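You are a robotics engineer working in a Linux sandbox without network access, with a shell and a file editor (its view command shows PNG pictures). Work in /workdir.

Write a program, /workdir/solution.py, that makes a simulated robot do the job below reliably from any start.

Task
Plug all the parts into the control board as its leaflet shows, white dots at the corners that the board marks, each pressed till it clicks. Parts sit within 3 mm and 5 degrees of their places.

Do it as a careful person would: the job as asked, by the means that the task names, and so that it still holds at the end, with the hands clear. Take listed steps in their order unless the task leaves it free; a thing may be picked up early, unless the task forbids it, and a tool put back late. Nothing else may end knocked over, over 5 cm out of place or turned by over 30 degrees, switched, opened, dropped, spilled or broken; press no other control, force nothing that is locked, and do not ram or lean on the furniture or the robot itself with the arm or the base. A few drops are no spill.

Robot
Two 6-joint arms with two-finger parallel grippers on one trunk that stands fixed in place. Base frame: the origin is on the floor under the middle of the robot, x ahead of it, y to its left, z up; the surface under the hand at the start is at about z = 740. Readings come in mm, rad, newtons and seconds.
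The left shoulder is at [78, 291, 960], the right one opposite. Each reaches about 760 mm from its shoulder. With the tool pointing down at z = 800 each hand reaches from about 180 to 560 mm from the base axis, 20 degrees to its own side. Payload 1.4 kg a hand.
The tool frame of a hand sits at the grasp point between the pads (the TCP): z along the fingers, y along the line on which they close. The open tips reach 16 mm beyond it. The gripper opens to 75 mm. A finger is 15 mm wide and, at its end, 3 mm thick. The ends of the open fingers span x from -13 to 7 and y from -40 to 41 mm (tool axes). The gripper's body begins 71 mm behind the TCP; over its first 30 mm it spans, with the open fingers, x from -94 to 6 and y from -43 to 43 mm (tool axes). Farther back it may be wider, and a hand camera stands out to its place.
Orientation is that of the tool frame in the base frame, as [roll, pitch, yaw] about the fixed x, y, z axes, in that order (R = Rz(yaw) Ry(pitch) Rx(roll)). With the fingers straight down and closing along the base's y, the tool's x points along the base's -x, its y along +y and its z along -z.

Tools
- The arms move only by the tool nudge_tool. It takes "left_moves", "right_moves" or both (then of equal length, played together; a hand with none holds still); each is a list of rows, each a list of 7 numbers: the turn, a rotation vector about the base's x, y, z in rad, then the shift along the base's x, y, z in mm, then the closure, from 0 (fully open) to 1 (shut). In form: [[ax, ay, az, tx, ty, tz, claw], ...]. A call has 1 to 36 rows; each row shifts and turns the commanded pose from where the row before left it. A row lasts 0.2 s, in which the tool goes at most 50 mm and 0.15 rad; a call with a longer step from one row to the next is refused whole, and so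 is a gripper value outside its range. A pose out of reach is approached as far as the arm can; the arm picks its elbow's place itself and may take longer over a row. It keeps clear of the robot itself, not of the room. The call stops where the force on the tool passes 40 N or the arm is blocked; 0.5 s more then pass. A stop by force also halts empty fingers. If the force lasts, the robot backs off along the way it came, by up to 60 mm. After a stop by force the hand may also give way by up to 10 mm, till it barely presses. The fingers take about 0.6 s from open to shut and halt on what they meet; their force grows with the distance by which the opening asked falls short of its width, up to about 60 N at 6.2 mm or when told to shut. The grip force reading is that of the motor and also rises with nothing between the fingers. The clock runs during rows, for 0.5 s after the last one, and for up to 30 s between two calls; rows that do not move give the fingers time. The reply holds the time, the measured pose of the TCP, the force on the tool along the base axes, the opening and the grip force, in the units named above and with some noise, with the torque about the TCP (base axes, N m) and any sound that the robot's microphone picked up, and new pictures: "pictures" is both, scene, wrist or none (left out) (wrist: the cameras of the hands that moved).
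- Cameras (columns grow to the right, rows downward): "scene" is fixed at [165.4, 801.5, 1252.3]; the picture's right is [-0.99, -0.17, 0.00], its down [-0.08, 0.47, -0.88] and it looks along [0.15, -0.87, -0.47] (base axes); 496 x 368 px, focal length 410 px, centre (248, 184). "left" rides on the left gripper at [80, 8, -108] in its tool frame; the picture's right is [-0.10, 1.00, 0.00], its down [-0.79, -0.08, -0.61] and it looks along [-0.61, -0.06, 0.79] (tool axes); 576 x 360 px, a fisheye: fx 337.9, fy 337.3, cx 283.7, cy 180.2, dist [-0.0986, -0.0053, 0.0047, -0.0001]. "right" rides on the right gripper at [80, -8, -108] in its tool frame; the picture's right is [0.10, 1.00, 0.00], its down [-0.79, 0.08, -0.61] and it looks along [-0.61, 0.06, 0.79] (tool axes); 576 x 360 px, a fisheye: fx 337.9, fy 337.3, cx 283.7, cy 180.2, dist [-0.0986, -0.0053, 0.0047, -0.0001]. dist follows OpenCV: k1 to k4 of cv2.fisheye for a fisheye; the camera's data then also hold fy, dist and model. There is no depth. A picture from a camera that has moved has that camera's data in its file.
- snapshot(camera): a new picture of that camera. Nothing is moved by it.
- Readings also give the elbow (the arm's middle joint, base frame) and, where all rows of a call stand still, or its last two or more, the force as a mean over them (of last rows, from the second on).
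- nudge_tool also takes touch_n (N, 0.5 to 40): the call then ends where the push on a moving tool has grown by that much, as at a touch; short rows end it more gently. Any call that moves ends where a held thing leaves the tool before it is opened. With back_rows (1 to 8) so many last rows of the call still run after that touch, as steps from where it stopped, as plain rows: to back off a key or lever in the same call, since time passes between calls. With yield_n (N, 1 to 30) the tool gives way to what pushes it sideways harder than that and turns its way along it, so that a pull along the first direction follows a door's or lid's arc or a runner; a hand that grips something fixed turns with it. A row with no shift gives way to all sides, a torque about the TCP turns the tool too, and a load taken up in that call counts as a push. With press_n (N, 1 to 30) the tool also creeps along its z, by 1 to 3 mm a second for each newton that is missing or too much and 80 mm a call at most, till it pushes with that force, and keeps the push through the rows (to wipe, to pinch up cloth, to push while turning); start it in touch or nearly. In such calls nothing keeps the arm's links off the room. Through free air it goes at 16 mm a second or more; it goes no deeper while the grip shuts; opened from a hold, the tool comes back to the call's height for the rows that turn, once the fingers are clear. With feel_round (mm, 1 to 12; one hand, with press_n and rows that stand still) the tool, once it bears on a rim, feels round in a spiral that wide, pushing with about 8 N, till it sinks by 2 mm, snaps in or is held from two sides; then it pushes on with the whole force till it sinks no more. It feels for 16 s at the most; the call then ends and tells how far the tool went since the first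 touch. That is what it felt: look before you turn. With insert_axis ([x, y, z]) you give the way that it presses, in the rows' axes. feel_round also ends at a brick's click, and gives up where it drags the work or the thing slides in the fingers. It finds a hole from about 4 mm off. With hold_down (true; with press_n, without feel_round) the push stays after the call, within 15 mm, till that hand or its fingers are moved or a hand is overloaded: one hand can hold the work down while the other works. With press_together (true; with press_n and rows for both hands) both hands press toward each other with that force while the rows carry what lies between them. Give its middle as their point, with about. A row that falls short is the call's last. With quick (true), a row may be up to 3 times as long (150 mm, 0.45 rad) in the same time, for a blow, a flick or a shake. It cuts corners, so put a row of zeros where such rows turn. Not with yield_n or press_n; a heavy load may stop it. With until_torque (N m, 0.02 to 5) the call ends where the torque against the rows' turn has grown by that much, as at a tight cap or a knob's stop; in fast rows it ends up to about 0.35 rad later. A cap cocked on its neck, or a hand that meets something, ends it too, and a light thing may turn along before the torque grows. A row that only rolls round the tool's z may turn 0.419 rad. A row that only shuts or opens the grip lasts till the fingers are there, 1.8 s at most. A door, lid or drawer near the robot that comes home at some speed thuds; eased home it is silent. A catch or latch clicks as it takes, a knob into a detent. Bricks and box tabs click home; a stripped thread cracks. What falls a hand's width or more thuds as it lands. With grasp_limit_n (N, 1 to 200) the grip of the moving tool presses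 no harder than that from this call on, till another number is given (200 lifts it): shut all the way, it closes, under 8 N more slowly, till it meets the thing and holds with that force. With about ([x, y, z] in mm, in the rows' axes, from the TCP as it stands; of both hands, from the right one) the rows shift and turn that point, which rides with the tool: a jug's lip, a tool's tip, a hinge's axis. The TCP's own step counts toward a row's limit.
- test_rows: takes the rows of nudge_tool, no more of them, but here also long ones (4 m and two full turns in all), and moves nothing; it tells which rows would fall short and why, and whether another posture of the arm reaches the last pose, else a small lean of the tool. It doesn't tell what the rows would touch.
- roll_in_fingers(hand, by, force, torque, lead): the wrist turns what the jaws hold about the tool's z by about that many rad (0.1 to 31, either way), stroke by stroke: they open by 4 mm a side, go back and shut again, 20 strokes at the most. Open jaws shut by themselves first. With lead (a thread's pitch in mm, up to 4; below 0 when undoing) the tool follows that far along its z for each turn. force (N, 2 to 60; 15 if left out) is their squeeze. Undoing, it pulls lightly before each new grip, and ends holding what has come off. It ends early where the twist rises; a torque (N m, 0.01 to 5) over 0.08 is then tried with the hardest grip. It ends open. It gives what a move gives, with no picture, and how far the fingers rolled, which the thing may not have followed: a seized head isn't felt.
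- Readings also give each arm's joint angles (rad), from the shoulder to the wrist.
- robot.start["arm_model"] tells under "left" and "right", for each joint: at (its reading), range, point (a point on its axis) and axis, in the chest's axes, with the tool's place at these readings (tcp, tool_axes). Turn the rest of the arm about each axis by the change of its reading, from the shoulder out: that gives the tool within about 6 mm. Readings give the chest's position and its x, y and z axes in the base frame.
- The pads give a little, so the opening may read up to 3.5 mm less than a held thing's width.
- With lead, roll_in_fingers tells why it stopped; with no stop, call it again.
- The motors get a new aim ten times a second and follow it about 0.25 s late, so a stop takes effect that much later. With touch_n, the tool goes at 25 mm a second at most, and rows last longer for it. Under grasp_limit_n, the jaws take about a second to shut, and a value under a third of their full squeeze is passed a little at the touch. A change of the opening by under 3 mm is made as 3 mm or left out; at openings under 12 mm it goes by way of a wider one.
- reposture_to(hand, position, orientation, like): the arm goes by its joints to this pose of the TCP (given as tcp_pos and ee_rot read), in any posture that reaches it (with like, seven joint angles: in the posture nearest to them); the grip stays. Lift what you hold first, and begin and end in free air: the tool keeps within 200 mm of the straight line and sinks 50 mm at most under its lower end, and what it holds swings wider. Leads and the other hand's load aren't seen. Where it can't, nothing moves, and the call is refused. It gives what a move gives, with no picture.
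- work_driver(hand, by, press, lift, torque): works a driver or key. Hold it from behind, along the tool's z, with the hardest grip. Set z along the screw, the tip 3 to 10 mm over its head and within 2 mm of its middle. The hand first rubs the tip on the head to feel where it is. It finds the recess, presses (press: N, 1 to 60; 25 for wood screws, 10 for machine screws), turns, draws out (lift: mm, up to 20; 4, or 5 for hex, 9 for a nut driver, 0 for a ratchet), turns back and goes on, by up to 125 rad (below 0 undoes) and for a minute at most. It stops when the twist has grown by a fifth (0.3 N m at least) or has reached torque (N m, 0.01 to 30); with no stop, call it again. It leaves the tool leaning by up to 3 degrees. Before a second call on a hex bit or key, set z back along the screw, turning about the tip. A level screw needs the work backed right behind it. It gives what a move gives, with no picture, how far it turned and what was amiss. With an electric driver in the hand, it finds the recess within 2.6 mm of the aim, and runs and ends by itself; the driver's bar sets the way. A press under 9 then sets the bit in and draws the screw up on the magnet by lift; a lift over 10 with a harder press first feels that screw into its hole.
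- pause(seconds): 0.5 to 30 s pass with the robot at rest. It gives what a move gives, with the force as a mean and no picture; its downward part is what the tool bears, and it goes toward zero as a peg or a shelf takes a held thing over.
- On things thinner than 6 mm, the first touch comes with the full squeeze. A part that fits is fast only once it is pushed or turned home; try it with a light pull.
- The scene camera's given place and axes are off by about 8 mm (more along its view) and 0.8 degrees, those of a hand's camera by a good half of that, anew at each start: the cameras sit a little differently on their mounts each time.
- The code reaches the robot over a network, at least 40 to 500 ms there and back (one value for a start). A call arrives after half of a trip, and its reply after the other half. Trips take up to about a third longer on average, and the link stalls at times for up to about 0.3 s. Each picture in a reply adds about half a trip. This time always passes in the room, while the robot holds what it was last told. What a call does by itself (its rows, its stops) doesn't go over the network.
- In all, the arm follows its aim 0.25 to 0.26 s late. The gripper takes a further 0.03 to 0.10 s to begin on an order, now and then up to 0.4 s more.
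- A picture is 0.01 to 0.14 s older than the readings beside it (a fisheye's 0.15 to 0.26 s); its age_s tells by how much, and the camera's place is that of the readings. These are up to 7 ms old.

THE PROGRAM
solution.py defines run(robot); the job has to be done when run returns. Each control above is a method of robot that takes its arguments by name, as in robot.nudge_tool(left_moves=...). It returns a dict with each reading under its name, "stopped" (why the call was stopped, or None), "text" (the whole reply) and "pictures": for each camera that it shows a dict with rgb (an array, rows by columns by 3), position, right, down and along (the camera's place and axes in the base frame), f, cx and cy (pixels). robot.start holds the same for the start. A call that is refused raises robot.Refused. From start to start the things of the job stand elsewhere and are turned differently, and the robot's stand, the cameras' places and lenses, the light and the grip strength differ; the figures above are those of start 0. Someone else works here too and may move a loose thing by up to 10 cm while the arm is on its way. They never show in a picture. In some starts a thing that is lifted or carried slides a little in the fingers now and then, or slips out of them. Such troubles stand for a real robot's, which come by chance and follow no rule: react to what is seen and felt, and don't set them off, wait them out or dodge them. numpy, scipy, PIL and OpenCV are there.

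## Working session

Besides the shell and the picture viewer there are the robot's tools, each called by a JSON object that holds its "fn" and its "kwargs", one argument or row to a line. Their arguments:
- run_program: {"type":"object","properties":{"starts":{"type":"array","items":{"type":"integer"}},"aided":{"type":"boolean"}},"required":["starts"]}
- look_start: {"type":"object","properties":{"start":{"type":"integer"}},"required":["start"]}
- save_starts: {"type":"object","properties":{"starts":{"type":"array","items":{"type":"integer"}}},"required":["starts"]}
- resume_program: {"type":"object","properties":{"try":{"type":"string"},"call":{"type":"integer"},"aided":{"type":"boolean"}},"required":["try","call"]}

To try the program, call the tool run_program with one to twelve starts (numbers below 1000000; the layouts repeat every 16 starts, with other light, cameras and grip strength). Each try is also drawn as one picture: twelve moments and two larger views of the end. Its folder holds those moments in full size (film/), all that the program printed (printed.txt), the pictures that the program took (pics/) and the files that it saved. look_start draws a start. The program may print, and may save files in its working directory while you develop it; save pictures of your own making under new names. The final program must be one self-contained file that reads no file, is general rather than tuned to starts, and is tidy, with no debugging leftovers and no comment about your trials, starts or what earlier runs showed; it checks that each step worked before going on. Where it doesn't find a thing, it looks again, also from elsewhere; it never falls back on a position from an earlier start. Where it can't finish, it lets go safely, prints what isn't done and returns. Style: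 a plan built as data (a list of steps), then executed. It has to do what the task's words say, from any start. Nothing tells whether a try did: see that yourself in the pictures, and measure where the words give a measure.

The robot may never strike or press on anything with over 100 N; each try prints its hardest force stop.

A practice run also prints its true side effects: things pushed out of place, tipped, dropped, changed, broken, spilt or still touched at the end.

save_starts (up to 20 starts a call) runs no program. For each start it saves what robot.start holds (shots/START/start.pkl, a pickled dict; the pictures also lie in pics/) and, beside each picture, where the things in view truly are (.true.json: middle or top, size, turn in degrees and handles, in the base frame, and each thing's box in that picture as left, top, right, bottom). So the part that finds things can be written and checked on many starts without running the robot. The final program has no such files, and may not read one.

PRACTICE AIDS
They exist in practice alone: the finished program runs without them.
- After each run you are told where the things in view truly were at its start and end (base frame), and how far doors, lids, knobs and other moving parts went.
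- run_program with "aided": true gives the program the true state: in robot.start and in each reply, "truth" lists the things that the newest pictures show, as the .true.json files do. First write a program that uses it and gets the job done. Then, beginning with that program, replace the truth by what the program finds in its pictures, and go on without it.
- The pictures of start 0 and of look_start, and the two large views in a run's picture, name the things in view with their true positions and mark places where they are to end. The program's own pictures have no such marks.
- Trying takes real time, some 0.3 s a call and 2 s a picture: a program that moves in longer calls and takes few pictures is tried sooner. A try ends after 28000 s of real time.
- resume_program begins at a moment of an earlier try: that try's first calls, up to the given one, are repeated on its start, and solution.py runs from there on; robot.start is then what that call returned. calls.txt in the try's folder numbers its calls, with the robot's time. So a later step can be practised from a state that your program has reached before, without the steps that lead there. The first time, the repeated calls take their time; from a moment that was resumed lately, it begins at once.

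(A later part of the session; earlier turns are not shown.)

```bash
cd /workdir; cat src/i_work.py
```

```text
# ---------------------------------------------------------------- getting about and looking

def attitude(yaw, pitch):
    """Fingers down, leaned outward by the pitch and turned by the yaw."""
    return spin("z", yaw) @ spin("y", 180 - pitch)


ATTITUDES = np.array([(yaw, pitch) for yaw in range(-130, 131, 10) for pitch in range(-30, 51, 5)])
ATTITUDE_POSES = np.array([attitude(*angles) for angles in ATTITUDES])
SURVEY = [(0, 40, -40), (130, 90, 0), (110, 290, 0), (-10, 230, -70), (-130, 310, -60), (-140, 100, -90)]


class Trouble(Exception):
    """Something did not go as planned."""


class Part:
    """A part, its pose on the bench (None while it is lost) and, while it is held, its pose in the hand."""

    def __init__(self, kind):
        self.kind, self.frame, self.grip, self.seat = kind, None, None, None
        self.flops, self.searches = [], 0

    def centre(self):
        return self.kind.centre(self.frame)


class Workshop:
    """What is known about the bench, and the ways to get about it and to learn more."""

    def __init__(self, robot):
        self.hands = [Hand(robot, side) for side in SIDE]
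        self.hands[0].other, self.hands[1].other = self.hands[::-1]
        kinds = {name: Kind(name) for name in PART_SOLIDS}
        self.parts = [Part(kinds[name]) for name, _ in LEAFLET]
        self.place, self.board, self.terrain = USUAL_BENCH, np.eye(4), None
        self.decoys, self.random, self.refusal = [], np.random.default_rng(0), robot.Refused

    def loose(self):
        return [part for part in self.parts if part.frame is not None and part.grip is None and part.seat is None]

    def fixtures(self):
        return [(BENCH, np.eye(4)), (BOARD, self.board)] + [
            (part.kind.shape, self.board @ part.seat) for part in self.parts if part.seat is not None]

    def bodies(self, without=None):
        return self.fixtures() + [(part.kind.shape, part.frame) for part in self.loose() if part is not without]

    def obstacles(self, without=None):
        return self.bodies(without) + [(CLUTTER, np.eye(4)), (TRUNK, shift(*-self.place)),
                                       (leaflet([part.centre() for part in self.loose()]), np.eye(4))]

    def map_terrain(self):
        self.terrain = Terrain(self.obstacles())

    def travel(self, hand, joints, clearance=22, **options):
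        """Goes straight up, over whatever is in the way and straight down to the joint readings."""
        for other in self.hands:
            if other is not hand and not other.parked:
                self.park(other)
        hand.parked = False
        count = int(np.abs(joints - hand.joints).max() / 0.1) + 2
        tools = np.array([hand.calibration.tool(step, hand.heading) for step in np.linspace(hand.joints, joints, count)])
        load = carry(hand.load.grip, hand.load.kind.corners) if hand.load else np.zeros((1, 3))
        lacks = np.maximum(clearance - self.terrain.headroom(tools, hand.gap, load), 0)
        lifts = (lacks - 14 * np.maximum(np.abs(np.subtract.outer(range(count), range(count))) - 1, 0)).max(1)
        path = [shift(z=lift) @ tool for lift, tool in zip(lifts, tools)]
        path += [shift(z=lift) @ tools[-1] for lift in np.arange(lifts[-1] - 20, 0, -20)]
        trace("travel", hand.side, count, lifts.max())  # dev
        if not hand.follow([hand.within_reach(tool) for tool in path] + [joints], **options):
            raise Trouble(f"the {hand.side} arm was stopped on its way")
        if np.abs(hand.joints - joints).max() > 4.5 * DEG:
            trace("ASTRAY", (hand.joints - joints) / DEG)  # dev
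            hand.lose_track()
            raise Trouble(f"the {hand.side} arm did not get where it was sent")

    def park(self, hand, **options):
        sign = SIDE[hand.side]
        joints = joints_for(hand.side, shift(300, 400 * sign, 1030) @ attitude(25 * sign, 70))
        if self.terrain:
            self.travel(hand, joints, **options)
        else:
            hand.follow(np.linspace(hand.joints, joints, 4)[1:], **options)
        hand.parked = True

    def watch(self, hand, place, distances, clearance, liking):
        """Takes a picture of the place, clear of the fingers. liking rates the ways it can be seen."""
        cameras = np.tile(ATTITUDE_POSES @ hand.mount, (len(distances), 1, 1))
        rays = cameras[:, :3, :3] @ (0, -np.sin(0.27), np.cos(0.27))
        lengths = np.repeat(distances, len(ATTITUDES))
        cameras[:, :3, 3] = place - rays * lengths[:, None]
        tools = cameras @ inverse(hand.mount)
        costs = joint_cost(hand, tools) + (lengths - lengths.min()) / 40 + np.abs(np.arccos(-rays[:, 2]) / DEG - 27) / 15
        costs -= liking(rays, np.tile(ATTITUDES[:, 0], len(distances)), tools)
        usable = np.flatnonzero(costs < np.inf)
        usable = usable[self.terrain.headroom(tools[usable], WIDEST, np.zeros((1, 3))) > clearance]
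        if not len(usable):
            return False
        hand.closure = 0.0
        self.travel(hand, hand.readings(tools[usable[costs[usable].argmin()]]), clearance, rest=3, pictures="wrist")
        return True

    def look(self, hand, search=0):
        """Finds the poses of the camera and the board from the newest picture, and learns from them if they fit."""
        scenery, guess, bodies = hand.shots()[1], hand.tool() @ hand.mount, self.bodies()
        if search:
            fix = search_camera(scenery, guess, bodies, search)
        else:
            fix = locate_camera(scenery, guess, bodies, (1, 3), (0.25, 0.5, 0.5, 1, 1))
            if fix.agreement < 0.55:
                fix = max(fix, locate_camera(scenery, guess, bodies, (2, 8), (0.25,) * 4 + (0.5, 0.5, 0.5, 1, 1)),
                          key=lambda fix: fix.agreement)
        trace("look", hand.side, fix.agreement, apart(guess @ inverse(hand.mount), fix.camera @ inverse(hand.mount)), (twist_between(np.eye(4), fix.board) / np.repeat([DEG, 1], 3))[SLIDE])  # dev
        if fix.agreement < 0.45:
            return False
        coupling = np.linalg.solve(fix.information[6:, 6:], fix.information[6:, :6])
        hand.calibration.learn(hand.joints, hand.heading, hand.mount, fix.camera,
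                               fix.information[:6, :6] - fix.information[:6, 6:] @ coupling)
        self.board = slid(fix.board, -coupling @ twist_between(fix.camera, hand.tool() @ hand.mount))
        return True

    def view(self, hand, without=None):
        self.look(hand)
        return hand.view(self.bodies(without))

    def prepare(self):
        """Parks both hands and finds where their cameras sit, from pictures of the fingers."""
        for hand in sorted(self.hands, key=lambda hand: -abs(chain(hand.side, hand.joints)[-1][1, 3])):
            self.park(hand, rest=3, pictures="wrist")
            pictures = [(hand.picture(), hand.gap)]
            hand.open_to(38, 8, pictures="wrist")
            hand.mount, misfit = fit_mount(hand.side, hand.lens, pictures + [(hand.picture(), hand.gap)])
            trace("mount", hand.side, misfit)  # dev
            hand.closure = 0.0
            if misfit > 2:
                raise Trouble(f"the {hand.side} fingers do not show as they should")

    def find_bench(self, hand):
        sign, hand.parked = SIDE[hand.side], False
        for x, y, yaw, pitch in ((400, 120, -20, 8), (360, 60, -35, 15), (430, 180, -30, 0), (340, 120, -10, 20)):
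            hand.calibration = Calibration(hand.side, self.place)
            joints = joints_for(hand.side, shift(x, y * sign, 990) @ attitude(yaw * sign, pitch))
            hand.follow(np.linspace(hand.joints, joints, 4)[1:], rest=3, pictures="wrist")
            if self.look(hand, 160):
                self.place = hand.calibration.bench_place()
                self.map_terrain()
                return hand.view(self.fixtures())
        raise Trouble("the board is not to be seen")

    def scan(self, hand, targets, search=0):
        """Views from above of the targets, each a place and the yaw that the hand should have."""
        views = []
        for x, y, yaw in targets:
            if (self.watch(hand, (x, y, 0), (290, 330), 50, lambda rays, yaws, tools: -np.abs(yaws - yaw) / 50)
                    and (self.look(hand, 0 if views else search) or self.look(hand, 40))):
                views.append(hand.view(self.fixtures()))
        return views

    def survey(self):
        """Looks all over the bench with both hands."""
        views = []
        for hand in self.hands:
            sign, new = SIDE[hand.side], not hand.calibration.pictures
            views += [self.find_bench(hand)] if new else []
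            views += self.scan(hand, [(x, y * sign, yaw * sign) for x, y, yaw in SURVEY], 40 * new)
            self.place = hand.calibration.bench_place()
            self.park(hand)
        self.take_stock(views)

    def take_stock(self, views):
        """Forgets the loose parts that the views show to be gone, and looks in them for all that are lost."""
        for part in self.loose():
            matcher = Matcher(part.kind, views, part.centre())
            if matcher.best > 0.2 and matcher.improve(part.frame, (2, 2, 3, 2, 2, 1), 2, 35).quality < 0.12:
                trace("gone", part.kind.name, part.centre())  # dev
                part.frame = None
        lost = [part for part in self.parts if part.frame is None]
        taken = [part.centre() for part in self.loose()] + self.decoys
        for part, match in zip(lost, find_parts([part.kind for part in lost], views, self.fixtures(), taken)):
            part.frame = match and match.frame
            trace("found", part.kind.name, match and (match.quality, part.centre(), part.frame[2, :3]))  # dev
        self.map_terrain()

    def search(self, part):
        """Looks for a part round where it was last, the next time everywhere, and then for all loose parts afresh."""
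        part.searches += 1
        last, part.frame = part.frame is not None and part.centre(), None
        trace("SEARCH", part.kind.name, part.searches)  # dev
        if part.searches % 3 == 1 and last is not False:
            hand = min(self.hands, key=lambda hand: np.linalg.norm(hand.calibration.stand[:3, 3] - last))
            bearing = np.arctan2(*(last - hand.calibration.stand[:3, 3])[1::-1]) / DEG
            views = self.scan(hand, [(*last[:2], bearing + yaw) for yaw in (-70, 0, 70)])
            return self.take_stock(views) if views else None
        if part.searches % 3 == 2 and last is not False:
            self.decoys.append(last)
        elif part.searches % 3 == 0:
            self.decoys = []
            for other in self.loose():
                other.frame = None
        self.survey()

    def measure(self, part, views, spread):
        """Refines a loose part's pose, which is known to so many degrees and mm."""
        kind, bodies = part.kind, self.bodies(part)
        frame = laid_flat(kind, part.frame)
        if frame is None:
            part.frame = refine(kind, part.frame, views, bodies, doubt(*spread))
            frame = laid_flat(kind, part.frame)
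        if frame is not None:
            part.frame = refine(kind, frame, views, bodies, doubt((0.05, 0.05, spread[0]), (spread[1], spread[1], 0.03)))

    def rate(self, part, view):
        """How well the colours and the edges in a view bear out a loose part's pose."""
        matcher = Matcher(part.kind, [view], part.centre())
        return (matcher.rate(part.frame[None])[1][0] if matcher.views else 0.0,
                agreement(part.kind, part.frame, view, self.bodies(part)))

    def inspect(self, hand, part):
        """Looks closely at a loose part, if it can from where its dot shows, and again if it lies otherwise than thought.

        Gives the last view if the part is there.
        """
        def liking(rays, yaws, tools):
            return (np.interp(rays @ part.frame[:3, 2], (-0.4, -0.1), (1.5, 0)) * (len(part.kind.turns) == 1)
                    - 0.5 * np.abs(hand.calibration.true_joints(tools) - hand.joints).max(1)
                    + 0.4 * (len(part.flops) + part.searches) * rays @ self.random.normal(size=3))

        self.map_terrain()
        kind, views = part.kind, []
        while len(views) < 3 and self.watch(hand, part.centre(), (170, 200, 240, 290), 22, liking):
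            views, before = [self.view(hand, part), *views], part.frame
            matcher = Matcher(kind, views[:2], part.centre())
            if not matcher.views:
                break
            matches = [matcher.improve(before, (3, 3, 6, 2.5, 2.5, 0.5), 3)]
            if matches[0].quality < 0.3:
                matches = distinct(kind, matches + matcher.explore(matcher.glance(*part.centre()[:2])[1]))
            part.frame = settled(kind, matcher.decide(matches, self.bodies(part), before).frame, views[0].camera, before)
            self.measure(part, views[:2], (3, 1.5))
            colours, edges = self.rate(part, views[0])
            trace("inspect", kind.name, colours, edges, mismatch(kind, before, part.frame), laid_flat(kind, part.frame) is not None)  # dev
            keep("inspect", hand, self)  # dev
            if edges < 0.45 or colours < 0.12:
                part.frame = before
                break
            if mismatch(kind, before, part.frame)[1] < 25 or len(views) > 2:
                return views[0]
        return None
```

```bash
cd /workdir; cat src/j_move.py
```

```text
# ---------------------------------------------------------------- moving the parts

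PADS = np.array([0, 0, 8.0])
PRESSES = (14, 21, 27, 32, 32)
FLEX = 0.22
FEELERS = [(0, 0), (0, 0), (1.3, 0), (-1.3, 0), (0, 1.3), (0, -1.3), (1.8, 1.8), (-1.8, -1.8), (1.8, -1.8), (-1.8, 1.8)]


def rise(hand, height=HOVER):
    hand.glide(shift(z=height) @ hand.tool(), 7, rest=0, touching=True)


def lower_onto(hand, tool):
    """Lowers the open hand to the pose. False if it does not get close enough to grip."""
    hand.glide(tool, 6)
    for trims_left in range(4, -1, -1):
        miss = carry(inverse(tool) @ hand.tool(), PADS) - PADS
        trace("down", miss)  # dev
        if (np.abs(miss) < np.array([1.3, 2.5, 1.3]) * (1 if trims_left > 1 else 1.7)).all():
            return True
        if np.linalg.norm(miss) > (10 if trims_left > 3 else 6) or not trims_left:
            return False
        hand.approach(tool, PADS, 2)


def pick(shop, part, transfer, seen):
    """Takes the part, which the view has just shown, and measures how it sits in the fingers."""
    hand, grasp, kind = transfer.hand, transfer.grasp, part.kind
    hand.closure = 1 - grasp.opening / WIDEST
    over = shift(z=HOVER) @ skewed(kind, part.frame, transfer.skew) @ grasp.tool
    shop.travel(hand, hand.within_reach(over), rest=3, pictures="wrist")
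    view = shop.view(hand, part)
    before = part.frame  # dev
    shop.measure(part, [seen, view], (2, 0.7))
    colours, edges = shop.rate(part, view)
    trace("hover", colours, edges, twist_between(before, part.frame) / np.repeat([DEG, 1], 3))  # dev
    keep("hover", hand, shop)  # dev
    if edges < (0.33 if colours > 0 else 0.45):
        raise Trouble("the part is no longer there")
    frame = skewed(kind, part.frame, transfer.skew)
    if not lower_onto(hand, frame @ grasp.tool):
        raise Trouble("the fingers did not get round the part")
    hand.open_to(0, 4, pictures="wrist")
    trace("closed", hand.gap, grasp.width)  # dev
    if not grasp.width - 4 < hand.gap < np.ptp(kind.corners @ grasp.tool[:3, 1]) + 1.5:
        keep("missed", hand, shop)  # dev
        hand.open_to(grasp.opening + 4)
        raise Trouble("the fingers did not grip the part as planned")
    planned = inverse(grasp.tool) @ shift(*kind.middle)

    def squeezed():
        offset = twist_between(planned, inverse(hand.tool()) @ frame @ shift(*kind.middle))
        return moved(planned, offset * (0, 1, 0, 1, 0, 1)) @ shift(*-kind.middle)

    part.grip = hand.first_grip = squeezed()
    hand.load, hand.held_gap = part, hand.gap
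    view, tool, unsure, bodies = shop.view(hand), hand.tool(), 0.7 + abs(transfer.skew) / 12, shop.bodies()
    frames = [tool @ squeezed()]
    frames.append(refine(kind, frames[0], [view], bodies, doubt((0.3, 0.3, 1), (unsure, unsure, 0.08)), 5))
    expected, measured = (agreement(kind, frame, view, bodies) for frame in frames)
    believed = measured > 0.5 and (mismatch(kind, *frames)[0] < 3 * unsure or measured > expected + 0.2)
    part.frame = frames[int(believed)]
    part.grip = hand.first_grip = inverse(tool) @ part.frame
    trace("held", believed, expected, measured, twist_between(*[frame @ shift(*kind.middle) for frame in frames]) / np.repeat([DEG, 1], 3))  # dev
    keep("held", hand, shop)  # dev
    rise(hand)
    shop.map_terrain()


def slips(tool, centre):
    """Twists about a held part's middle for its usual slips: round the pads, up or down, and across."""
    closing = tool[:3, 1]
    across = np.cross(closing, (0, 0, 1)) / np.linalg.norm(closing[:2])
    return np.array([np.r_[closing, np.cross(closing, centre - carry(tool, PADS))] * 6 * DEG,
                     np.r_[0, 0, 0, 2.5 * np.cross(across, closing)], np.r_[0, 0, 0, 0.5 * across]])


def check_grip(shop, hand):
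    """Measures from the newest picture how the load sits in the fingers. False if that is no longer sure."""
    if hand.gap < hand.held_gap - 3:
        raise Trouble("the part slipped out of the fingers")
    part, kind, view, bodies = hand.load, hand.load.kind, shop.view(hand), shop.bodies()
    tool = hand.tool()
    firm = refine(kind, tool @ part.grip, [view], bodies, doubt(0.4, 0.12), 3)
    ways, matcher = slips(tool, kind.centre(firm)), Matcher(kind, [view], kind.centre(firm))
    starts = [tool @ part.grip, matcher.slide(firm, 4.5 * ways) if matcher.views else firm]
    frames = [firm] + [refine(kind, start, [view], bodies, ways.T @ ways + doubt(0.4, 0.15), 7) for start in starts]
    edges = [agreement(kind, frame, view, bodies) for frame in frames]
    frames.append(skewed(kind, firm, 180, firm[:3, 2]))
    flaws = blemishes(kind, frames, [view], bodies)
    best = max([0] + [k for k in (1, 2) if edges[k] > max(edges[0] + 0.08, 0.5) and flaws[k] < flaws[0] - 6],
               key=edges.__getitem__)
    trace("grip", best, edges, flaws, hand.gap - hand.held_gap, *[(twist_between(tool @ part.grip @ shift(*kind.middle), frame @ shift(*kind.middle)) / np.repeat([DEG, 1], 3))[[0, 1, 3, 4, 5]].round(1) for frame in frames[:3]])  # dev
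    keep("grip", hand, shop, frames)  # dev
    if flaws[3] < 0.8 * flaws[:3].min() - 15:
        flip = inverse(firm) @ frames[3]
        part.grip, part.frame, hand.first_grip = part.grip @ flip, part.frame @ flip, hand.first_grip @ flip
        return False
    part.grip = inverse(tool) @ frames[best]
    return edges[best] > 0.3


def bring(shop, hand, tool):
    """Carries the load till the hand has that pose, and checks how it is held."""
    shop.travel(hand, hand.within_reach(tool), rest=3, pictures="wrist")
    return check_grip(shop, hand)


def can_hold(shop, hand, tool):
    """Whether the hand, with its fingers as they are, has room at the pose and reaches it."""
    gaps = np.array([hand.gap])
    return (shop.terrain.risk(tool[None], gaps, gaps) + joint_cost(hand, tool[None]))[0] < np.inf


def let_go(hand, gap):
    part, hand.load = hand.load, None
    hand.open_to(gap)
    part.frame, part.grip = hand.tool() @ part.grip, None
    rise(hand)


def put_down(shop, hand, target, gap):
    """Sets the load down at the pose; if it has slid far in the fingers, as near to that as the hand can come."""
    part, kind = hand.load, hand.load.kind
    tool = target @ inverse(hand.first_grip)
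    if bring(shop, hand, shift(z=24) @ tool) and can_hold(shop, hand, shift(z=1.5) @ target @ inverse(part.grip)):
        tool = target @ inverse(part.grip)
    lowest = [carry(frame, kind.corners)[:, 2].min() for frame in (target, tool @ part.grip)]
    hand.glide(shift(z=max(lowest[0] - lowest[1], -3) - 2.5) @ tool, 5, touching=True)
    trace("put", twist_between(target, hand.tool() @ part.grip) / np.repeat([DEG, 1], 3))  # dev
    let_go(hand, gap)
    flat = laid_flat(kind, part.frame)
    part.frame = part.frame if flat is None else flat


def press_home(hand, height, mouth):
    """Presses ever harder till the part clicks, but hard only if it has sunk into the socket; then eases off."""
    plug, load = hand.load.grip[:3, 3], 0
    for force in PRESSES:
        if not hand.can_push(plug, force):
            trace("NOROOM", force)  # dev
            break
        load = force * hand.push(hand.joints, plug, [force - 4, force])
        trace("pressed", force, height(), hand.clicked, hand.reply[hand.side + "_wrist_force"])  # dev
        if hand.clicked or force > PRESSES[0] and height() + FLEX * load > mouth - 3:
            break
    hand.push(hand.joints, plug, [load / 2, 0])


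def insert(shop, hand, seat, mouth):
    """Feels for the socket with the load and presses it home. False if the part is still loose in the hand."""
    part = hand.load

    def over(x=0.0, y=0.0, z=0.0):
        return shop.board @ shift(x, y, z) @ seat

    def tool(*place):
        return over(*place) @ inverse(part.grip)

    def height():
        return (hand.tool() @ part.grip)[2, 3] - seat[2, 3]

    def offset():  # dev
        return twist_between(over(), hand.tool() @ part.grip) / np.repeat([DEG, 1], 3)  # dev

    hand.clicked, jams = False, 0
    for x, y in FEELERS:
        if not bring(shop, hand, tool(x, y, mouth + 15)) or not can_hold(shop, hand, tool(0, 0, 2.5)):
            return False
        plug = part.grip[:3, 3]
        hand.glide(tool(x, y, mouth + 3), 4)
        for _ in range(3):
            if np.linalg.norm((hand.tool() @ part.grip - over(x, y))[:2, 3]) > 1.2:
                hand.approach(tool(x, y, mouth + 2.5), plug, 2)
        trace("above", (x, y), offset())  # dev
        hand.approach(tool(x, y, mouth - 6), plug, 4, touching=True)
        trace("entered", offset())  # dev
        hand.push(hand.within_reach(tool(x, y, min(height(), mouth - 3))), plug, [3, 5])
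        trace("leaned", offset())  # dev
        if height() < mouth + 3 and not hand.clicked:
            press_home(hand, height, mouth)
        trace("after", offset())  # dev
        if hand.clicked:
            return True
        jams += height() < mouth - 4
        rise(hand, 22)
        trace("pulled", offset())  # dev
        if jams > 1:
            break
    return False


def recover(shop, hand):
    """After trouble: notes where a lost load fell, sets down one that is still held, and gets the hand up."""
    part = hand.load
    if part and hand.gap < hand.held_gap - 3:
        part.frame, part.grip, hand.load = hand.tool() @ part.grip, None, None
        part.frame[2, 3] -= part.centre()[2] - 8
        part.searches = 0
    rise(hand)
    if hand.load:
        put_down(shop, hand, part.frame, hand.gap + 12)


def move(shop, part, plan, seat=None):
    """Looks at a part and makes the first transfer of a plan for it. False if the part is still where it was."""
    transfer = plan(part)
    seen = transfer and shop.inspect(transfer.hand, part)
    transfer = seen and plan(part)
    if not transfer:
        shop.search(part)
        return False
    hand, gap, goal = transfer.hand, transfer.grasp.width + 12, inverse(shop.board) @ transfer.target
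    pitch = lambda frame: -np.arcsin((frame @ transfer.grasp.tool)[2, 0]) / DEG  # dev
    trace("PLAN", part.kind.name, hand.side, transfer.final, transfer.cost, "xyz"[np.abs(transfer.grasp.tool[:3, 1]).argmax()], pitch(part.frame), pitch(transfer.target), transfer.skew, transfer.grasp.tool[:3, 3], part.centre())  # dev
    try:
        pick(shop, part, transfer, seen)
        part.searches = 0
        if not transfer.final:
            put_down(shop, hand, transfer.target, max(gap, transfer.grasp.opening))
        elif insert(shop, hand, goal, seat.mouth):
            part.seat = goal
            let_go(hand, gap - 6)
        else:
            raise Trouble("the part did not click home")
    except Trouble as trouble:
        trace("TROUBLE", trouble)  # dev
        part.flops.append(transfer)
        recover(shop, hand)
        return False
    return True


def planner(shop, seat, future=()):
    """Gives a function that plans a part's next transfer toward the seat.

    With the bodies that will be on the board later, it plans one to a stop that these leave within reach.
    """
    def plan(part):
        now = Terrain(shop.obstacles(part))
        route = Route(part.kind, shop.hands, Terrain(shop.obstacles(part) + future) if future else now)
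        goals = [shop.board @ seat.frame @ spin("z", angle) for angle in part.kind.turns]
        return route.first_transfer(Route(part.kind, shop.hands, now).picks(part.frame), goals, part.flops, not future)

    return plan


def persist(action, done, tries):
    """Repeats an action till it is done, whatever trouble it meets."""
    for _ in range(tries):
        if done():
            break
        try:
            action()
        except Trouble as trouble:
            trace("TROUBLE2", trouble)  # dev
    return done()


def plug(shop, name, label):
    """Plugs in a part of that kind, of two the one with the easier way."""
    seat, parts = SEATS[label], [part for part in shop.parts if part.kind.name == name and part.seat is None]
    plan = planner(shop, seat)

    def effort(part):
        transfer = plan(part)
        return transfer.cost if transfer else np.inf

    def advance():
        for hand in shop.hands:
            if hand.load:
                recover(shop, hand)
        known = [part for part in parts if part.frame is not None]
        if known:
            move(shop, min(known, key=effort) if known[1:] else known[0], plan, seat)
        else:
            shop.search(parts[0])

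    def filled():
        return any(part.seat is not None and apart(part.seat, seat.frame)[0] < 5 for part in shop.parts)

    if not persist(advance, filled, 8):
        raise Trouble("the part is not in yet")


def fetch_far_parts(shop):
    """Brings forward, while the board is bare, the parts that would be hard to reach across it in their turn."""
    kinds = {part.kind.name: part.kind for part in shop.parts}
    for part in shop.loose():
        turn_number = max(k for k, (name, _) in enumerate(LEAFLET) if name == part.kind.name)
        future = [(kinds[name].shape, shop.board @ SEATS[label].frame) for name, label in LEAFLET[:turn_number]]

        def easy():
            if part.frame is None or part.centre()[0] < 70:
                return True
            now, later = (Route(part.kind, shop.hands, Terrain(shop.obstacles(part) + more)).picks(part.frame)[0].min()
                          for more in ([], future))
            return later < 2.5 or later <= now + 0.3

        plan = planner(shop, SEATS[LEAFLET[turn_number][1]], future)
        persist(lambda: move(shop, part, plan), easy, 4)
```

```bash
cd /workdir; cat src/f_kin.py src/g_hand.py
```

```text
# ---------------------------------------------------------------- the arm's joints

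JOINT_LOW = np.array([-2.58, -1.53, 0.30, -1.53, -1.53, -2.05])
JOINT_HIGH = np.array([2.58, 2.05, 3.05, 1.53, 1.53, 2.05])
JOINT_AXES = np.array([(0, 0, 1), (0, 1, 0), (0, 1, 0), (0, 1, 0), (-1, 0, 0), (0, 0, 1)], float)
JOINT_TURNS = np.pad(np.cross(np.eye(3), JOINT_AXES[:, None]), ((0, 0), (0, 1), (0, 1)))
JOINT_STEPS = np.array([(0, 0, 0), (20, 0, 0), (0, 0, 264), (-60, 0, 245), (0, 0, 74), (0, 0, 0)], float)
STIFFNESS = np.array([80, 80, 80, 10, 10, 10.0])
WRIST_TO_TOOL = np.array([44, 0, 166.3])
SHOULDER = {"left": np.array([60, 300, 960.0]), "right": np.array([60, -300, 960.0])}
SIDE = {"left": 1, "right": -1}


def joints_for(side, tools):
    """Joint angles for tool poses in the base frame (one or a stack), elbow up; out of range where out of reach."""
    axes = tools[..., :3, :3]
    x, y, z = np.moveaxis(tools[..., :3, 3] - axes @ WRIST_TO_TOOL - SHOULDER[side], -1, 0)
    swing = np.arctan2(y, x)
    cos, sin = np.cos(swing)[..., None], np.sin(swing)[..., None]
    outward = cos * axes[..., 0, :] + sin * axes[..., 1, :]
    across = cos * axes[..., 1, :] - sin * axes[..., 0, :]
    pitch = np.arctan2(outward[..., 2], axes[..., 2, 2]) % (2 * np.pi)
    reach, height = np.hypot(x, y) - 20 - 74 * np.sin(pitch), z - 74 * np.cos(pitch)
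    upper, fore = 264, np.hypot(60, 245)
    bend = (reach ** 2 + height ** 2 - upper ** 2 - fore ** 2) / (2 * upper * fore)
    bend = np.arccos(bend.clip(-1, 1))
    shoulder = np.arctan2(reach, height) - np.arctan2(fore * np.sin(bend), upper + fore * np.cos(bend))
    elbow = bend + np.arctan2(60, 245)
    return np.stack([swing, shoulder, elbow, pitch - shoulder - elbow, np.arcsin(across[..., 2].clip(-1, 1)),
                     np.arctan2(across[..., 0], across[..., 1])], -1)


def slack(joints):
    """How far the tightest joint is from its end, in rad."""
    return np.minimum(joints - JOINT_LOW, JOINT_HIGH - joints).min(-1)


def chain(side, joints):
    """The frames of the six links and of the tool, for one set of joint angles or a stack."""
    frames, frame = [], pose(None, SHOULDER[side])
    for step, turning, angle in zip(JOINT_STEPS, JOINT_TURNS, np.transpose(joints)[..., None, None]):
        frame = frame @ (pose(None, step) + np.sin(angle) * turning + (1 - np.cos(angle)) * (turning @ turning))
        frames.append(frame)
    return frames + [frame @ pose(None, WRIST_TO_TOOL)]


def jacobian(side, joints, point):
    """How the tool turns and how a point of its frame moves with each joint, a column to each."""
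    *links, tool = chain(side, joints)
    place = (tool[..., :3, :3] @ point[..., None])[..., 0] + tool[..., :3, 3]
    axes = np.array([link[..., :3, :3] @ axis for link, axis in zip(links, JOINT_AXES)])
    return np.moveaxis(np.concatenate([axes, np.cross(axes, place - np.array(links)[..., :3, 3])], -1), 0, -1)


def deflection(side, joints, point, force):
    """How far the command must lead the soft joints for a point of the tool frame to press down with the force."""
    return -force * jacobian(side, joints, point)[..., 5, :] / 1000 / STIFFNESS


# ---------------------------------------------------------------- the hand's shape

FINGER_FRONT, FINGER_TIP = 6.4, 15.7
FINGER_SECTIONS = np.array([  # z, x of the sloping edge, y of the pad, y of the back
    (FINGER_TIP, -5.3, 0.3, 2.7), (-13.4, -28, 0.8, 7.5), (-38, -53, 2, 17.7), (-54, -90, 2.7, 24.3),
    (-66, -94, 3, 25)])
FINGER_OUTLINE = np.array([(6.4, 22.2, -48.7), (6.6, 7.5, -13.4), (6.4, 2.75, 14.7), (5.2, 0.65, 15.7),
                           (-5.3, 0.25, 14.6), (-19.3, 0.1, -3), (-35.9, 1.3, -21.4), (-45.7, 1.95, -31.8)])
WIDEST = 75.0


def finger_shape(sign):
    rings = [[(x, sign * y, z) for x in (FINGER_FRONT, edge) for y in (pad, back)]
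             for z, edge, pad, back in FINGER_SECTIONS]
    return Shape([hull("black", a + b) for a, b in zip(rings, rings[1:])]
                 + [("black", (-94, 9), sorted((-45 * sign, 27 * sign)), (-100, -56))])


FINGERS = {sign: finger_shape(sign) for sign in (1, -1)}


def finger_bodies(tool, gap):
    return [(shape, tool @ shift(y=sign * gap / 2)) for sign, shape in FINGERS.items()]


def nominal_mount(side):
    return shift(80, 8 * SIDE[side], -108) @ spin("z", 5.7 * SIDE[side]) @ spin("y", -37.6) @ spin("z", 90)


def outline_distance(rgb):
    """Signed distance from the outline of dark things, on a grid of quarter pixels."""
    grey = cv2.resize(blur(rgb.astype(np.float32).mean(2), 0.7), None, fx=4, fy=4, interpolation=cv2.INTER_CUBIC)
    low, high = cv2.erode(grey, np.ones((41, 41))), cv2.dilate(grey, np.ones((41, 41)))
    dark = np.where(high - low > 45, grey < (high + low) / 2, grey < 85).astype(np.uint8)
    return blur(cv2.distanceTransform(1 - dark, cv2.DIST_L2, 5) - cv2.distanceTransform(dark, cv2.DIST_L2, 5), 1.5) / 4


def fit_mount(side, lens, views):
    """The camera's pose on the hand, from (picture, gap) views of the fingers before a light wall.

    Also gives the misfit in pixels.
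    """
    outline = np.concatenate([np.linspace(a, b, count + 2)[1:-1] for a, b, count in
                              zip(FINGER_OUTLINE, FINGER_OUTLINE[1:], (14, 8, 2, 4, 7, 7, 5))])
    fields = [(outline_distance(rgb), np.concatenate([(outline + (0, gap / 2, 0)) * (1, sign, 1) for sign in FINGERS]))
              for rgb, gap in views]

    def mount(twist):
        return moved(nominal_mount(side), twist * np.repeat([DEG, 1], 3))

    def distances(twist, shifts):
        return np.concatenate([
            map_coordinates(field, (lens.project(carry(inverse(mount(twist)), points - shifts)) * 4 + 1.5).T[::-1],
                            order=1, mode="nearest") for field, points in fields])

    def misfit(twist):
        return np.r_[distances(twist, 0), twist * np.repeat([0.4, 0.04], 3)]

    shifts = np.array(list(itertools.product(range(-12, 13, 2), repeat=3)))
    order = np.argsort(np.abs(distances(np.zeros(6), shifts[:, None])).clip(0, 5).mean(0))
    fits = [least_squares(misfit, np.r_[0, 0, 0, start] + 0.01, loss="cauchy", f_scale=1) for start in shifts[order[:4]]]
    twist = least_squares(misfit, min(fits, key=lambda fit: fit.cost).x, loss="soft_l1", f_scale=0.3).x
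    return mount(twist), np.percentile(np.abs(misfit(twist)), 80)


# ---------------------------------------------------------------- where the hand truly is

LINK_MASSES = ((1, 1.4, (0, 0, 130)), (2, 1.0, (-50, 0, 120)), (3, 0.85, (0, 0, 60)), (5, 0.9, (0, 0, 70)))


def gravity_load(side, joints):
    """The torque of the arm's weight on each joint, as a share of the usual one."""
    frames, torques = chain(side, joints), np.zeros(6)
    for link, mass, centre in LINK_MASSES:
        for j in range(link + 1):
            lever = carry(frames[link], centre) - frames[j][:3, 3]
            torques[j] += frames[j][:3, :3] @ JOINT_AXES[j] @ (-lever[1], lever[0], 0) * mass / 100
    return torques / (1, 5, 4, 1, 1, 1)


class Calibration:
    """A Kalman filter that learns from pictures how a hand's true pose follows from its readings."""

    OFFSET, SAG, PLAY, LOCAL, STAND, FLANGE = (slice(6 * k, 6 * k + 6) for k in range(6))
    LOCAL_SPREAD = np.array([0.08, 0.1, 0.1, 0.2, 0.2, 0.2]) * DEG

    def __init__(self, side, bench_place):
        self.side = side
        self.stand = pose(None, SHOULDER[side] - bench_place)
        self.state, self.pictures = np.zeros(36), 0
        self.state[self.PLAY] = -0.08 * DEG
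        self.spread = np.diag(np.r_[np.array([1.5, 1.5, 1.5, 5, 2.5, 2.5]) * DEG, [0.5 * DEG] * 6, [0.1 * DEG] * 6,
                                    self.LOCAL_SPREAD, [DEG] * 3, 60, 60, 5, [0.5 * DEG] * 3, [1.5] * 3] ** 2)

    def ends(self, state):
        """The base frame in the bench frame, and the true tool frame in the nominal one."""
        return (moved(self.stand, state[self.STAND]) @ pose(None, -SHOULDER[self.side]),
                moved(np.eye(4), state[self.FLANGE]))

    def bench_place(self):
        return inverse(self.ends(self.state)[0])[:3, 3]

    def error(self, state, load, heading):
        return state[self.OFFSET] + state[self.SAG] * load + state[self.PLAY] * heading + state[self.LOCAL]

    def tool(self, joints, heading, state=None, load=None):
        state = self.state if state is None else state
        load = gravity_load(self.side, joints) if load is None else load
        base, flange = self.ends(state)
        return base @ chain(self.side, joints + self.error(state, load, heading))[-1] @ flange

    def true_joints(self, tools):
        base, flange = self.ends(self.state)
        return joints_for(self.side, inverse(base) @ tools @ inverse(flange))

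    def readings(self, tool, heading):
        joints = self.true_joints(tool)
        return joints - self.error(self.state, gravity_load(self.side, joints - self.state[self.OFFSET]), heading)

    def travel(self, angle):
        """What a picture told about one posture holds less the farther the arm has moved since."""
        kept = np.ones(36)
        kept[self.LOCAL] = np.exp(-0.03 - angle / 0.6)
        self.state *= kept
        self.spread *= np.outer(kept, kept)
        self.spread[self.LOCAL, self.LOCAL] += np.diag(self.LOCAL_SPREAD ** 2 * (1 - kept[self.LOCAL] ** 2))

    def linearise(self, joints, heading, mount, state):
        load = gravity_load(self.side, joints)
        camera = self.tool(joints, heading, state, load) @ mount
        slopes = [twist_between(camera, self.tool(joints, heading, state + step, load) @ mount) * 1e4
                  for step in np.eye(36) * 1e-4]
        return camera, np.array(slopes).T

    def learn(self, joints, heading, mount, seen, information):
        noise = np.linalg.inv(information + 1e-6 * np.eye(6)) + np.diag(np.repeat([0.03 * DEG, 0.15], 3) ** 2)
        state = self.state
        for _ in range(2):
            camera, slopes = self.linearise(joints, heading, mount, state)
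            surprise = twist_between(camera, seen) + slopes @ (state - self.state)
            excess = surprise @ np.linalg.solve(slopes @ self.spread @ slopes.T + noise, surprise) / 20
            spread = self.spread.copy()
            spread[self.LOCAL, self.LOCAL] += np.diag(self.LOCAL_SPREAD ** 2) * max(excess - 1, 0) * 4
            gain = spread @ slopes.T @ np.linalg.inv(slopes @ spread @ slopes.T + noise)
            state = self.state + gain @ surprise
        self.state, self.spread = state, spread - gain @ slopes @ spread
        self.spread, self.pictures = (self.spread + self.spread.T) / 2, self.pictures + 1


# ---------------------------------------------------------------- moving a hand

SCATTER = np.array([0.1, 0.16, 0.2, 0.18, 0.13, 0.14]) * DEG
JOINT_SETS = np.array(list(itertools.product((0, 1), repeat=6)))
USUAL_BENCH = np.array([480, 0, 748.0])


class Servo:
    """A Kalman filter that learns where an arm's command stands and by how much each joint trails it."""

    COMMAND, LOCAL = slice(0, 6), slice(6, 12)
    LOCAL_SPREAD = np.array([0.1, 0.13, 0.17, 0.17, 0.1, 0.12]) * DEG
    TERMS = np.array([  # mean and spread, in degrees, of: offset, sag under load, friction, friction under load
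        ((0, 0, -0.3, -0.1, 0, 0), (0.1, 0.2, 0.25, 0.15, 0.1, 0.2)),
        ((0, -0.13, 0.2, -0.15, -0.7, 0), (0, 0.12, 0.2, 0.12, 0.5, 0)),
        ((0.23, 0.32, 0.6, 0.48, 0.52, 0.52), (0.07, 0.15, 0.15, 0.1, 0.06, 0.07)),
        ((0, 0.44, 0.03, 0.25, 0.4, 0), (0, 0.08, 0.08, 0.08, 0.3, 0))]) * DEG

    def __init__(self, side, joints):
        self.side, self.state = side, np.r_[np.zeros(12), self.TERMS[:, 0].ravel()]
        self.spread = np.diag(np.r_[np.zeros(6), self.LOCAL_SPREAD, self.TERMS[:, 1].ravel()] ** 2)
        self.restart(joints, 0.2 * DEG)

    def slopes(self):
        """How the commanded joints change as the command turns about its own axes and shifts along the base's."""
        joints = joints_for(self.side, self.command)
        return np.linalg.solve(jacobian(self.side, joints, np.zeros(3)),
                               np.block([[self.command[:3, :3], np.zeros((3, 3))], [np.zeros((3, 3)), np.eye(3)]]))

    def restart(self, joints, spread):
        """The robot has set the command anew, to about these joints."""
        self.command = chain(self.side, joints)[-1]
        self.spread[self.COMMAND], self.spread[:, self.COMMAND] = 0, 0
        self.spread[self.COMMAND, self.COMMAND] = np.linalg.inv(self.slopes().T @ self.slopes()) * spread ** 2

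    def terms(self, joints, heading):
        load = gravity_load(self.side, joints)
        return np.hstack([np.diag(term * np.ones(6)) for term in (0, 1, 1, load, heading, heading * np.abs(load))])

    def lead(self, joints, heading=0):
        return self.terms(joints, heading) @ self.state

    def travel(self, angles):
        """What was learned about the friction at one place holds less the farther a joint has turned since."""
        kept = np.ones(len(self.state))
        kept[self.LOCAL] = np.exp(-np.abs(angles) / (4 * DEG))
        self.state *= kept
        self.spread *= np.outer(kept, kept)
        self.spread[self.LOCAL, self.LOCAL] += np.diag(self.LOCAL_SPREAD ** 2 * (1 - kept[self.LOCAL] ** 2))

    def learn(self, start, joints, heading):
        """Learns from joints that came to rest in free air. heading is 0 for those that were to stay at the start."""
        heading = np.where((heading == 0) & (np.abs(joints - start) > 0.15 * DEG), np.sign(joints - start), heading)
        slopes = self.terms(joints, heading)
        surprise = joints_for(self.side, self.command) - joints - slopes @ self.state
        stuck = np.abs(joints - start) < 0.1 * DEG
        used = (heading != 0) & ~(stuck & (surprise * heading < 0))
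        self.spread[self.LOCAL, self.LOCAL] += np.diag((used & stuck) * surprise ** 2)
        slopes[:, self.COMMAND] = -self.slopes()
        slopes, surprise = slopes[used], surprise[used]
        expected = slopes @ self.spread @ slopes.T + np.diag(SCATTER[used] ** 2)
        expected += np.diag(np.maximum(surprise ** 2 / 6 - expected.diagonal(), 0))
        gain = self.spread @ slopes.T @ np.linalg.inv(expected)
        self.state, self.spread = self.state + gain @ surprise, self.spread - gain @ expected @ gain.T
        self.command = shift(*self.state[3:6]) @ self.command @ pose(turn(self.state[:3]))
        self.state[self.COMMAND] = 0


class Hand:
    """One arm. Its command is kept ahead of the joints by what their friction swallows."""

    def __init__(self, robot, side):
        self.robot, self.side, self.other = robot, side, None
        self.lens = Lens(robot.start["pictures"][side])
        self.mount = nominal_mount(side)
        self.read(robot.start)
        self.calibration, self.servo, self.heading = Calibration(side, USUAL_BENCH), Servo(side, self.joints), np.zeros(6)
        self.closure, self.parked, self.clicked = 0.0, False, False
        self.load, self.first_grip, self.held_gap = None, None, 0.0

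    def read(self, reply):
        self.reply = reply
        self.joints = joints_for(self.side, pose(Rotation.from_euler("xyz", reply[self.side + "_ee_rot"]).as_matrix(),
                                                 reply[self.side + "_tcp_pos"]))
        self.gap = reply[self.side + "_finger_gap"]

    def tool(self):
        return self.calibration.tool(self.joints, self.heading)

    def readings(self, tool):
        return self.calibration.readings(tool, self.heading)

    def rows(self, commands):
        tools = [self.servo.command, *chain(self.side, commands)[-1]]
        return {self.side + "_moves": [[*map(float, twist_between(a, b)), float(self.closure)]
                                       for a, b in zip(tools, tools[1:])]}

    def call(self, commands, **options):
        """One call that leads the joints' command through these values. False if it was stopped or cut short."""
        before = self.joints
        self.read(self.robot.nudge_tool(**self.rows(commands), **options))
        self.calibration.travel(np.linalg.norm(self.joints - before))
        self.servo.travel(self.joints - before)
        self.clicked |= "snap" in str(self.reply.get("heard"))
        self.servo.command = chain(self.side, commands[-1])[-1]
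        cut_short = "out of reach" in self.reply["text"]
        if cut_short:
            trace("CLIPPED")  # dev
            self.lose_track()
        if self.reply["stopped"]:
            self.servo.restart(self.joints + np.clip((commands[-1] - self.joints) / 8, -0.6 * DEG, 0.6 * DEG), 0.6 * DEG)
            self.other.read(self.reply)
            self.other.servo.restart(self.other.joints, 0.2 * DEG)
        return not (self.reply["stopped"] or cut_short)

    def lose_track(self):
        """The command is not where it was thought to be: takes it to be near the joints.

        Rows do not move an arm that was pushed past a joint's end, so such an arm is first lifted back into range.
        """
        if slack(self.joints) < -0.02:
            joints = joints_for(self.side, shift(z=40) @ chain(self.side, self.joints)[-1])
            tool = chain(self.side, np.clip(joints, JOINT_LOW + 0.06, JOINT_HIGH - 0.06))[-1]
            self.read(self.robot.reposture_to(hand=self.side, position=tool[:3, 3].tolist(),
                                              orientation=Rotation.from_matrix(tool[:3, :3]).as_euler("xyz").tolist()))
        self.servo.restart(self.joints + self.servo.lead(self.joints, self.heading), 1.5 * DEG)

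    def commanded(self):
        return joints_for(self.side, self.servo.command)

    def command(self, corners, rest, **options):
        """Goes through the joint commands, one row to each where the rows' limits allow, and rests for some rows."""
        commands = []
        for start, end in zip([self.commanded(), *corners], corners):
            for count in itertools.count(1):
                tools = chain(self.side, np.linspace(start, end, count + 1))[-1]
                if (np.array([apart(a, b) for a, b in zip(tools, tools[1:])]) < (45, 8.3)).all():
                    break
            commands += list(np.linspace(start, end, count + 1)[1:])
        commands += [corners[-1]] * rest
        while len(commands) > 36:
            if not self.call(commands[:30]):
                return False
            commands = commands[30:]
        return self.call(commands, **options)

    def follow(self, path, rest=2, touching=False, **options):
        """Runs through joint readings. Unless it may end in touch, it learns from where the joints come to rest."""
        corners, first, moving = [], self.joints, np.zeros(6, bool)
        for last, joints in zip([first, *path], path):
            stepping = np.abs(joints - last) > 0.02 * DEG
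            self.heading, moving = np.where(stepping, np.sign(joints - last), self.heading), moving | stepping
            corners.append(joints + self.servo.lead(joints, moving * self.heading))
        if not self.command(corners, rest, **options):
            return False
        trace("miss", self.side[0], touching, rest, (self.joints - path[-1]) / DEG, (path[-1] - first) / DEG)  # dev
        if rest and not touching:
            self.servo.learn(first, self.joints, moving * self.heading)
        return True

    def glide(self, tool, step=8, **options):
        """Moves in a straight line, by about so many mm a row."""
        start = self.tool()
        twist = twist_between(start, tool)
        shares = np.linspace(0, 1, int(np.linalg.norm(twist * np.repeat([100, 1], 3)) / step) + 2)[1:]
        return self.follow([self.within_reach(moved(start, twist * share)) for share in shares], **options)

    def within_reach(self, tool):
        """Joint readings for the pose, drawn in toward the shoulder if it is too far out."""
        shoulder = self.calibration.stand[:3, 3]
        for share in np.arange(0, 0.5, 0.005):
            joints = self.readings(shift(*share * (shoulder - tool[:3, 3])[:2]) @ tool)
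            if joints[2] > JOINT_LOW[2] + 0.04:
                return np.clip(joints, JOINT_LOW + 0.02, JOINT_HIGH - 0.02)
        return self.joints

    def aim(self, tool, point):
        """Joint readings that bring a point of the tool frame to where that pose has it.

        Joints stick and slip, so those whose help is worth less than their scatter stay as they are.
        """
        target = self.within_reach(tool)
        slopes = jacobian(self.side, target, point) * np.array([45, 45, 45, 1, 1, 0.6])[:, None]
        miss = slopes @ (target - self.joints)
        steps = np.linalg.pinv(slopes * JOINT_SETS[:, None], 1e-6) @ miss
        scatter = SCATTER * JOINT_SETS * np.where(np.abs(steps) > 0.6 * DEG, 0.7, 1.1)
        costs = ((steps @ slopes.T - miss) ** 2).sum(1) + scatter ** 2 @ (slopes ** 2).sum(0)
        return self.joints + steps[costs.argmin()]

    def approach(self, tool, point, rows, **options):
        """A short, exact move."""
        return self.follow(np.linspace(self.joints, self.aim(tool, point), rows + 1)[1:], **options)

    def pushing(self, joints, point, force):
        """The command that aims at the joint readings and presses down there, at a point of the tool frame."""
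        return joints + self.servo.lead(joints) + deflection(
            self.side, joints + self.calibration.state[Calibration.OFFSET], point, force)

    def can_push(self, point, force):
        command = self.pushing(self.joints, point, force)
        return slack(command) > 0.01 and "fall short" not in self.robot.test_rows(**self.rows([command]))["text"]

    def push(self, joints, point, forces, **options):
        return self.command([self.pushing(joints, point, force) for force in forces], 2, **options)

    def open_to(self, gap, rows=4, **options):
        self.closure = float(np.clip(1 - gap / WIDEST, 0, 1))
        self.call([self.commanded()] * rows, **options)

    def picture(self):
        return self.reply["pictures"][self.side]["rgb"]

    def view(self, bodies):
        return View(self.shots()[0], self.tool() @ self.mount, bodies)

    def shots(self):
        """The newest picture without the fingers, and without the load as well."""
        load = [(self.load.kind.shape, self.load.grip)] if self.load else []
        drawing = draw(self.lens, self.mount, finger_bodies(np.eye(4), self.gap) + load, (0, 0, *self.lens.size), 1)
        body = drawing.body[drawing.face]
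        inside = self.lens.grid(1)[0][..., 2] > 0.5
        fingers, held = np.uint8((body == 0) | (body == 1)), np.uint8(body == 2)
        clear = inside & (cv2.dilate(fingers, np.ones((4, 4))) == 0)
        return [Shot(self.lens, self.picture(), mask) for mask in (clear, clear & (cv2.dilate(held, np.ones((13, 13))) == 0))]
```

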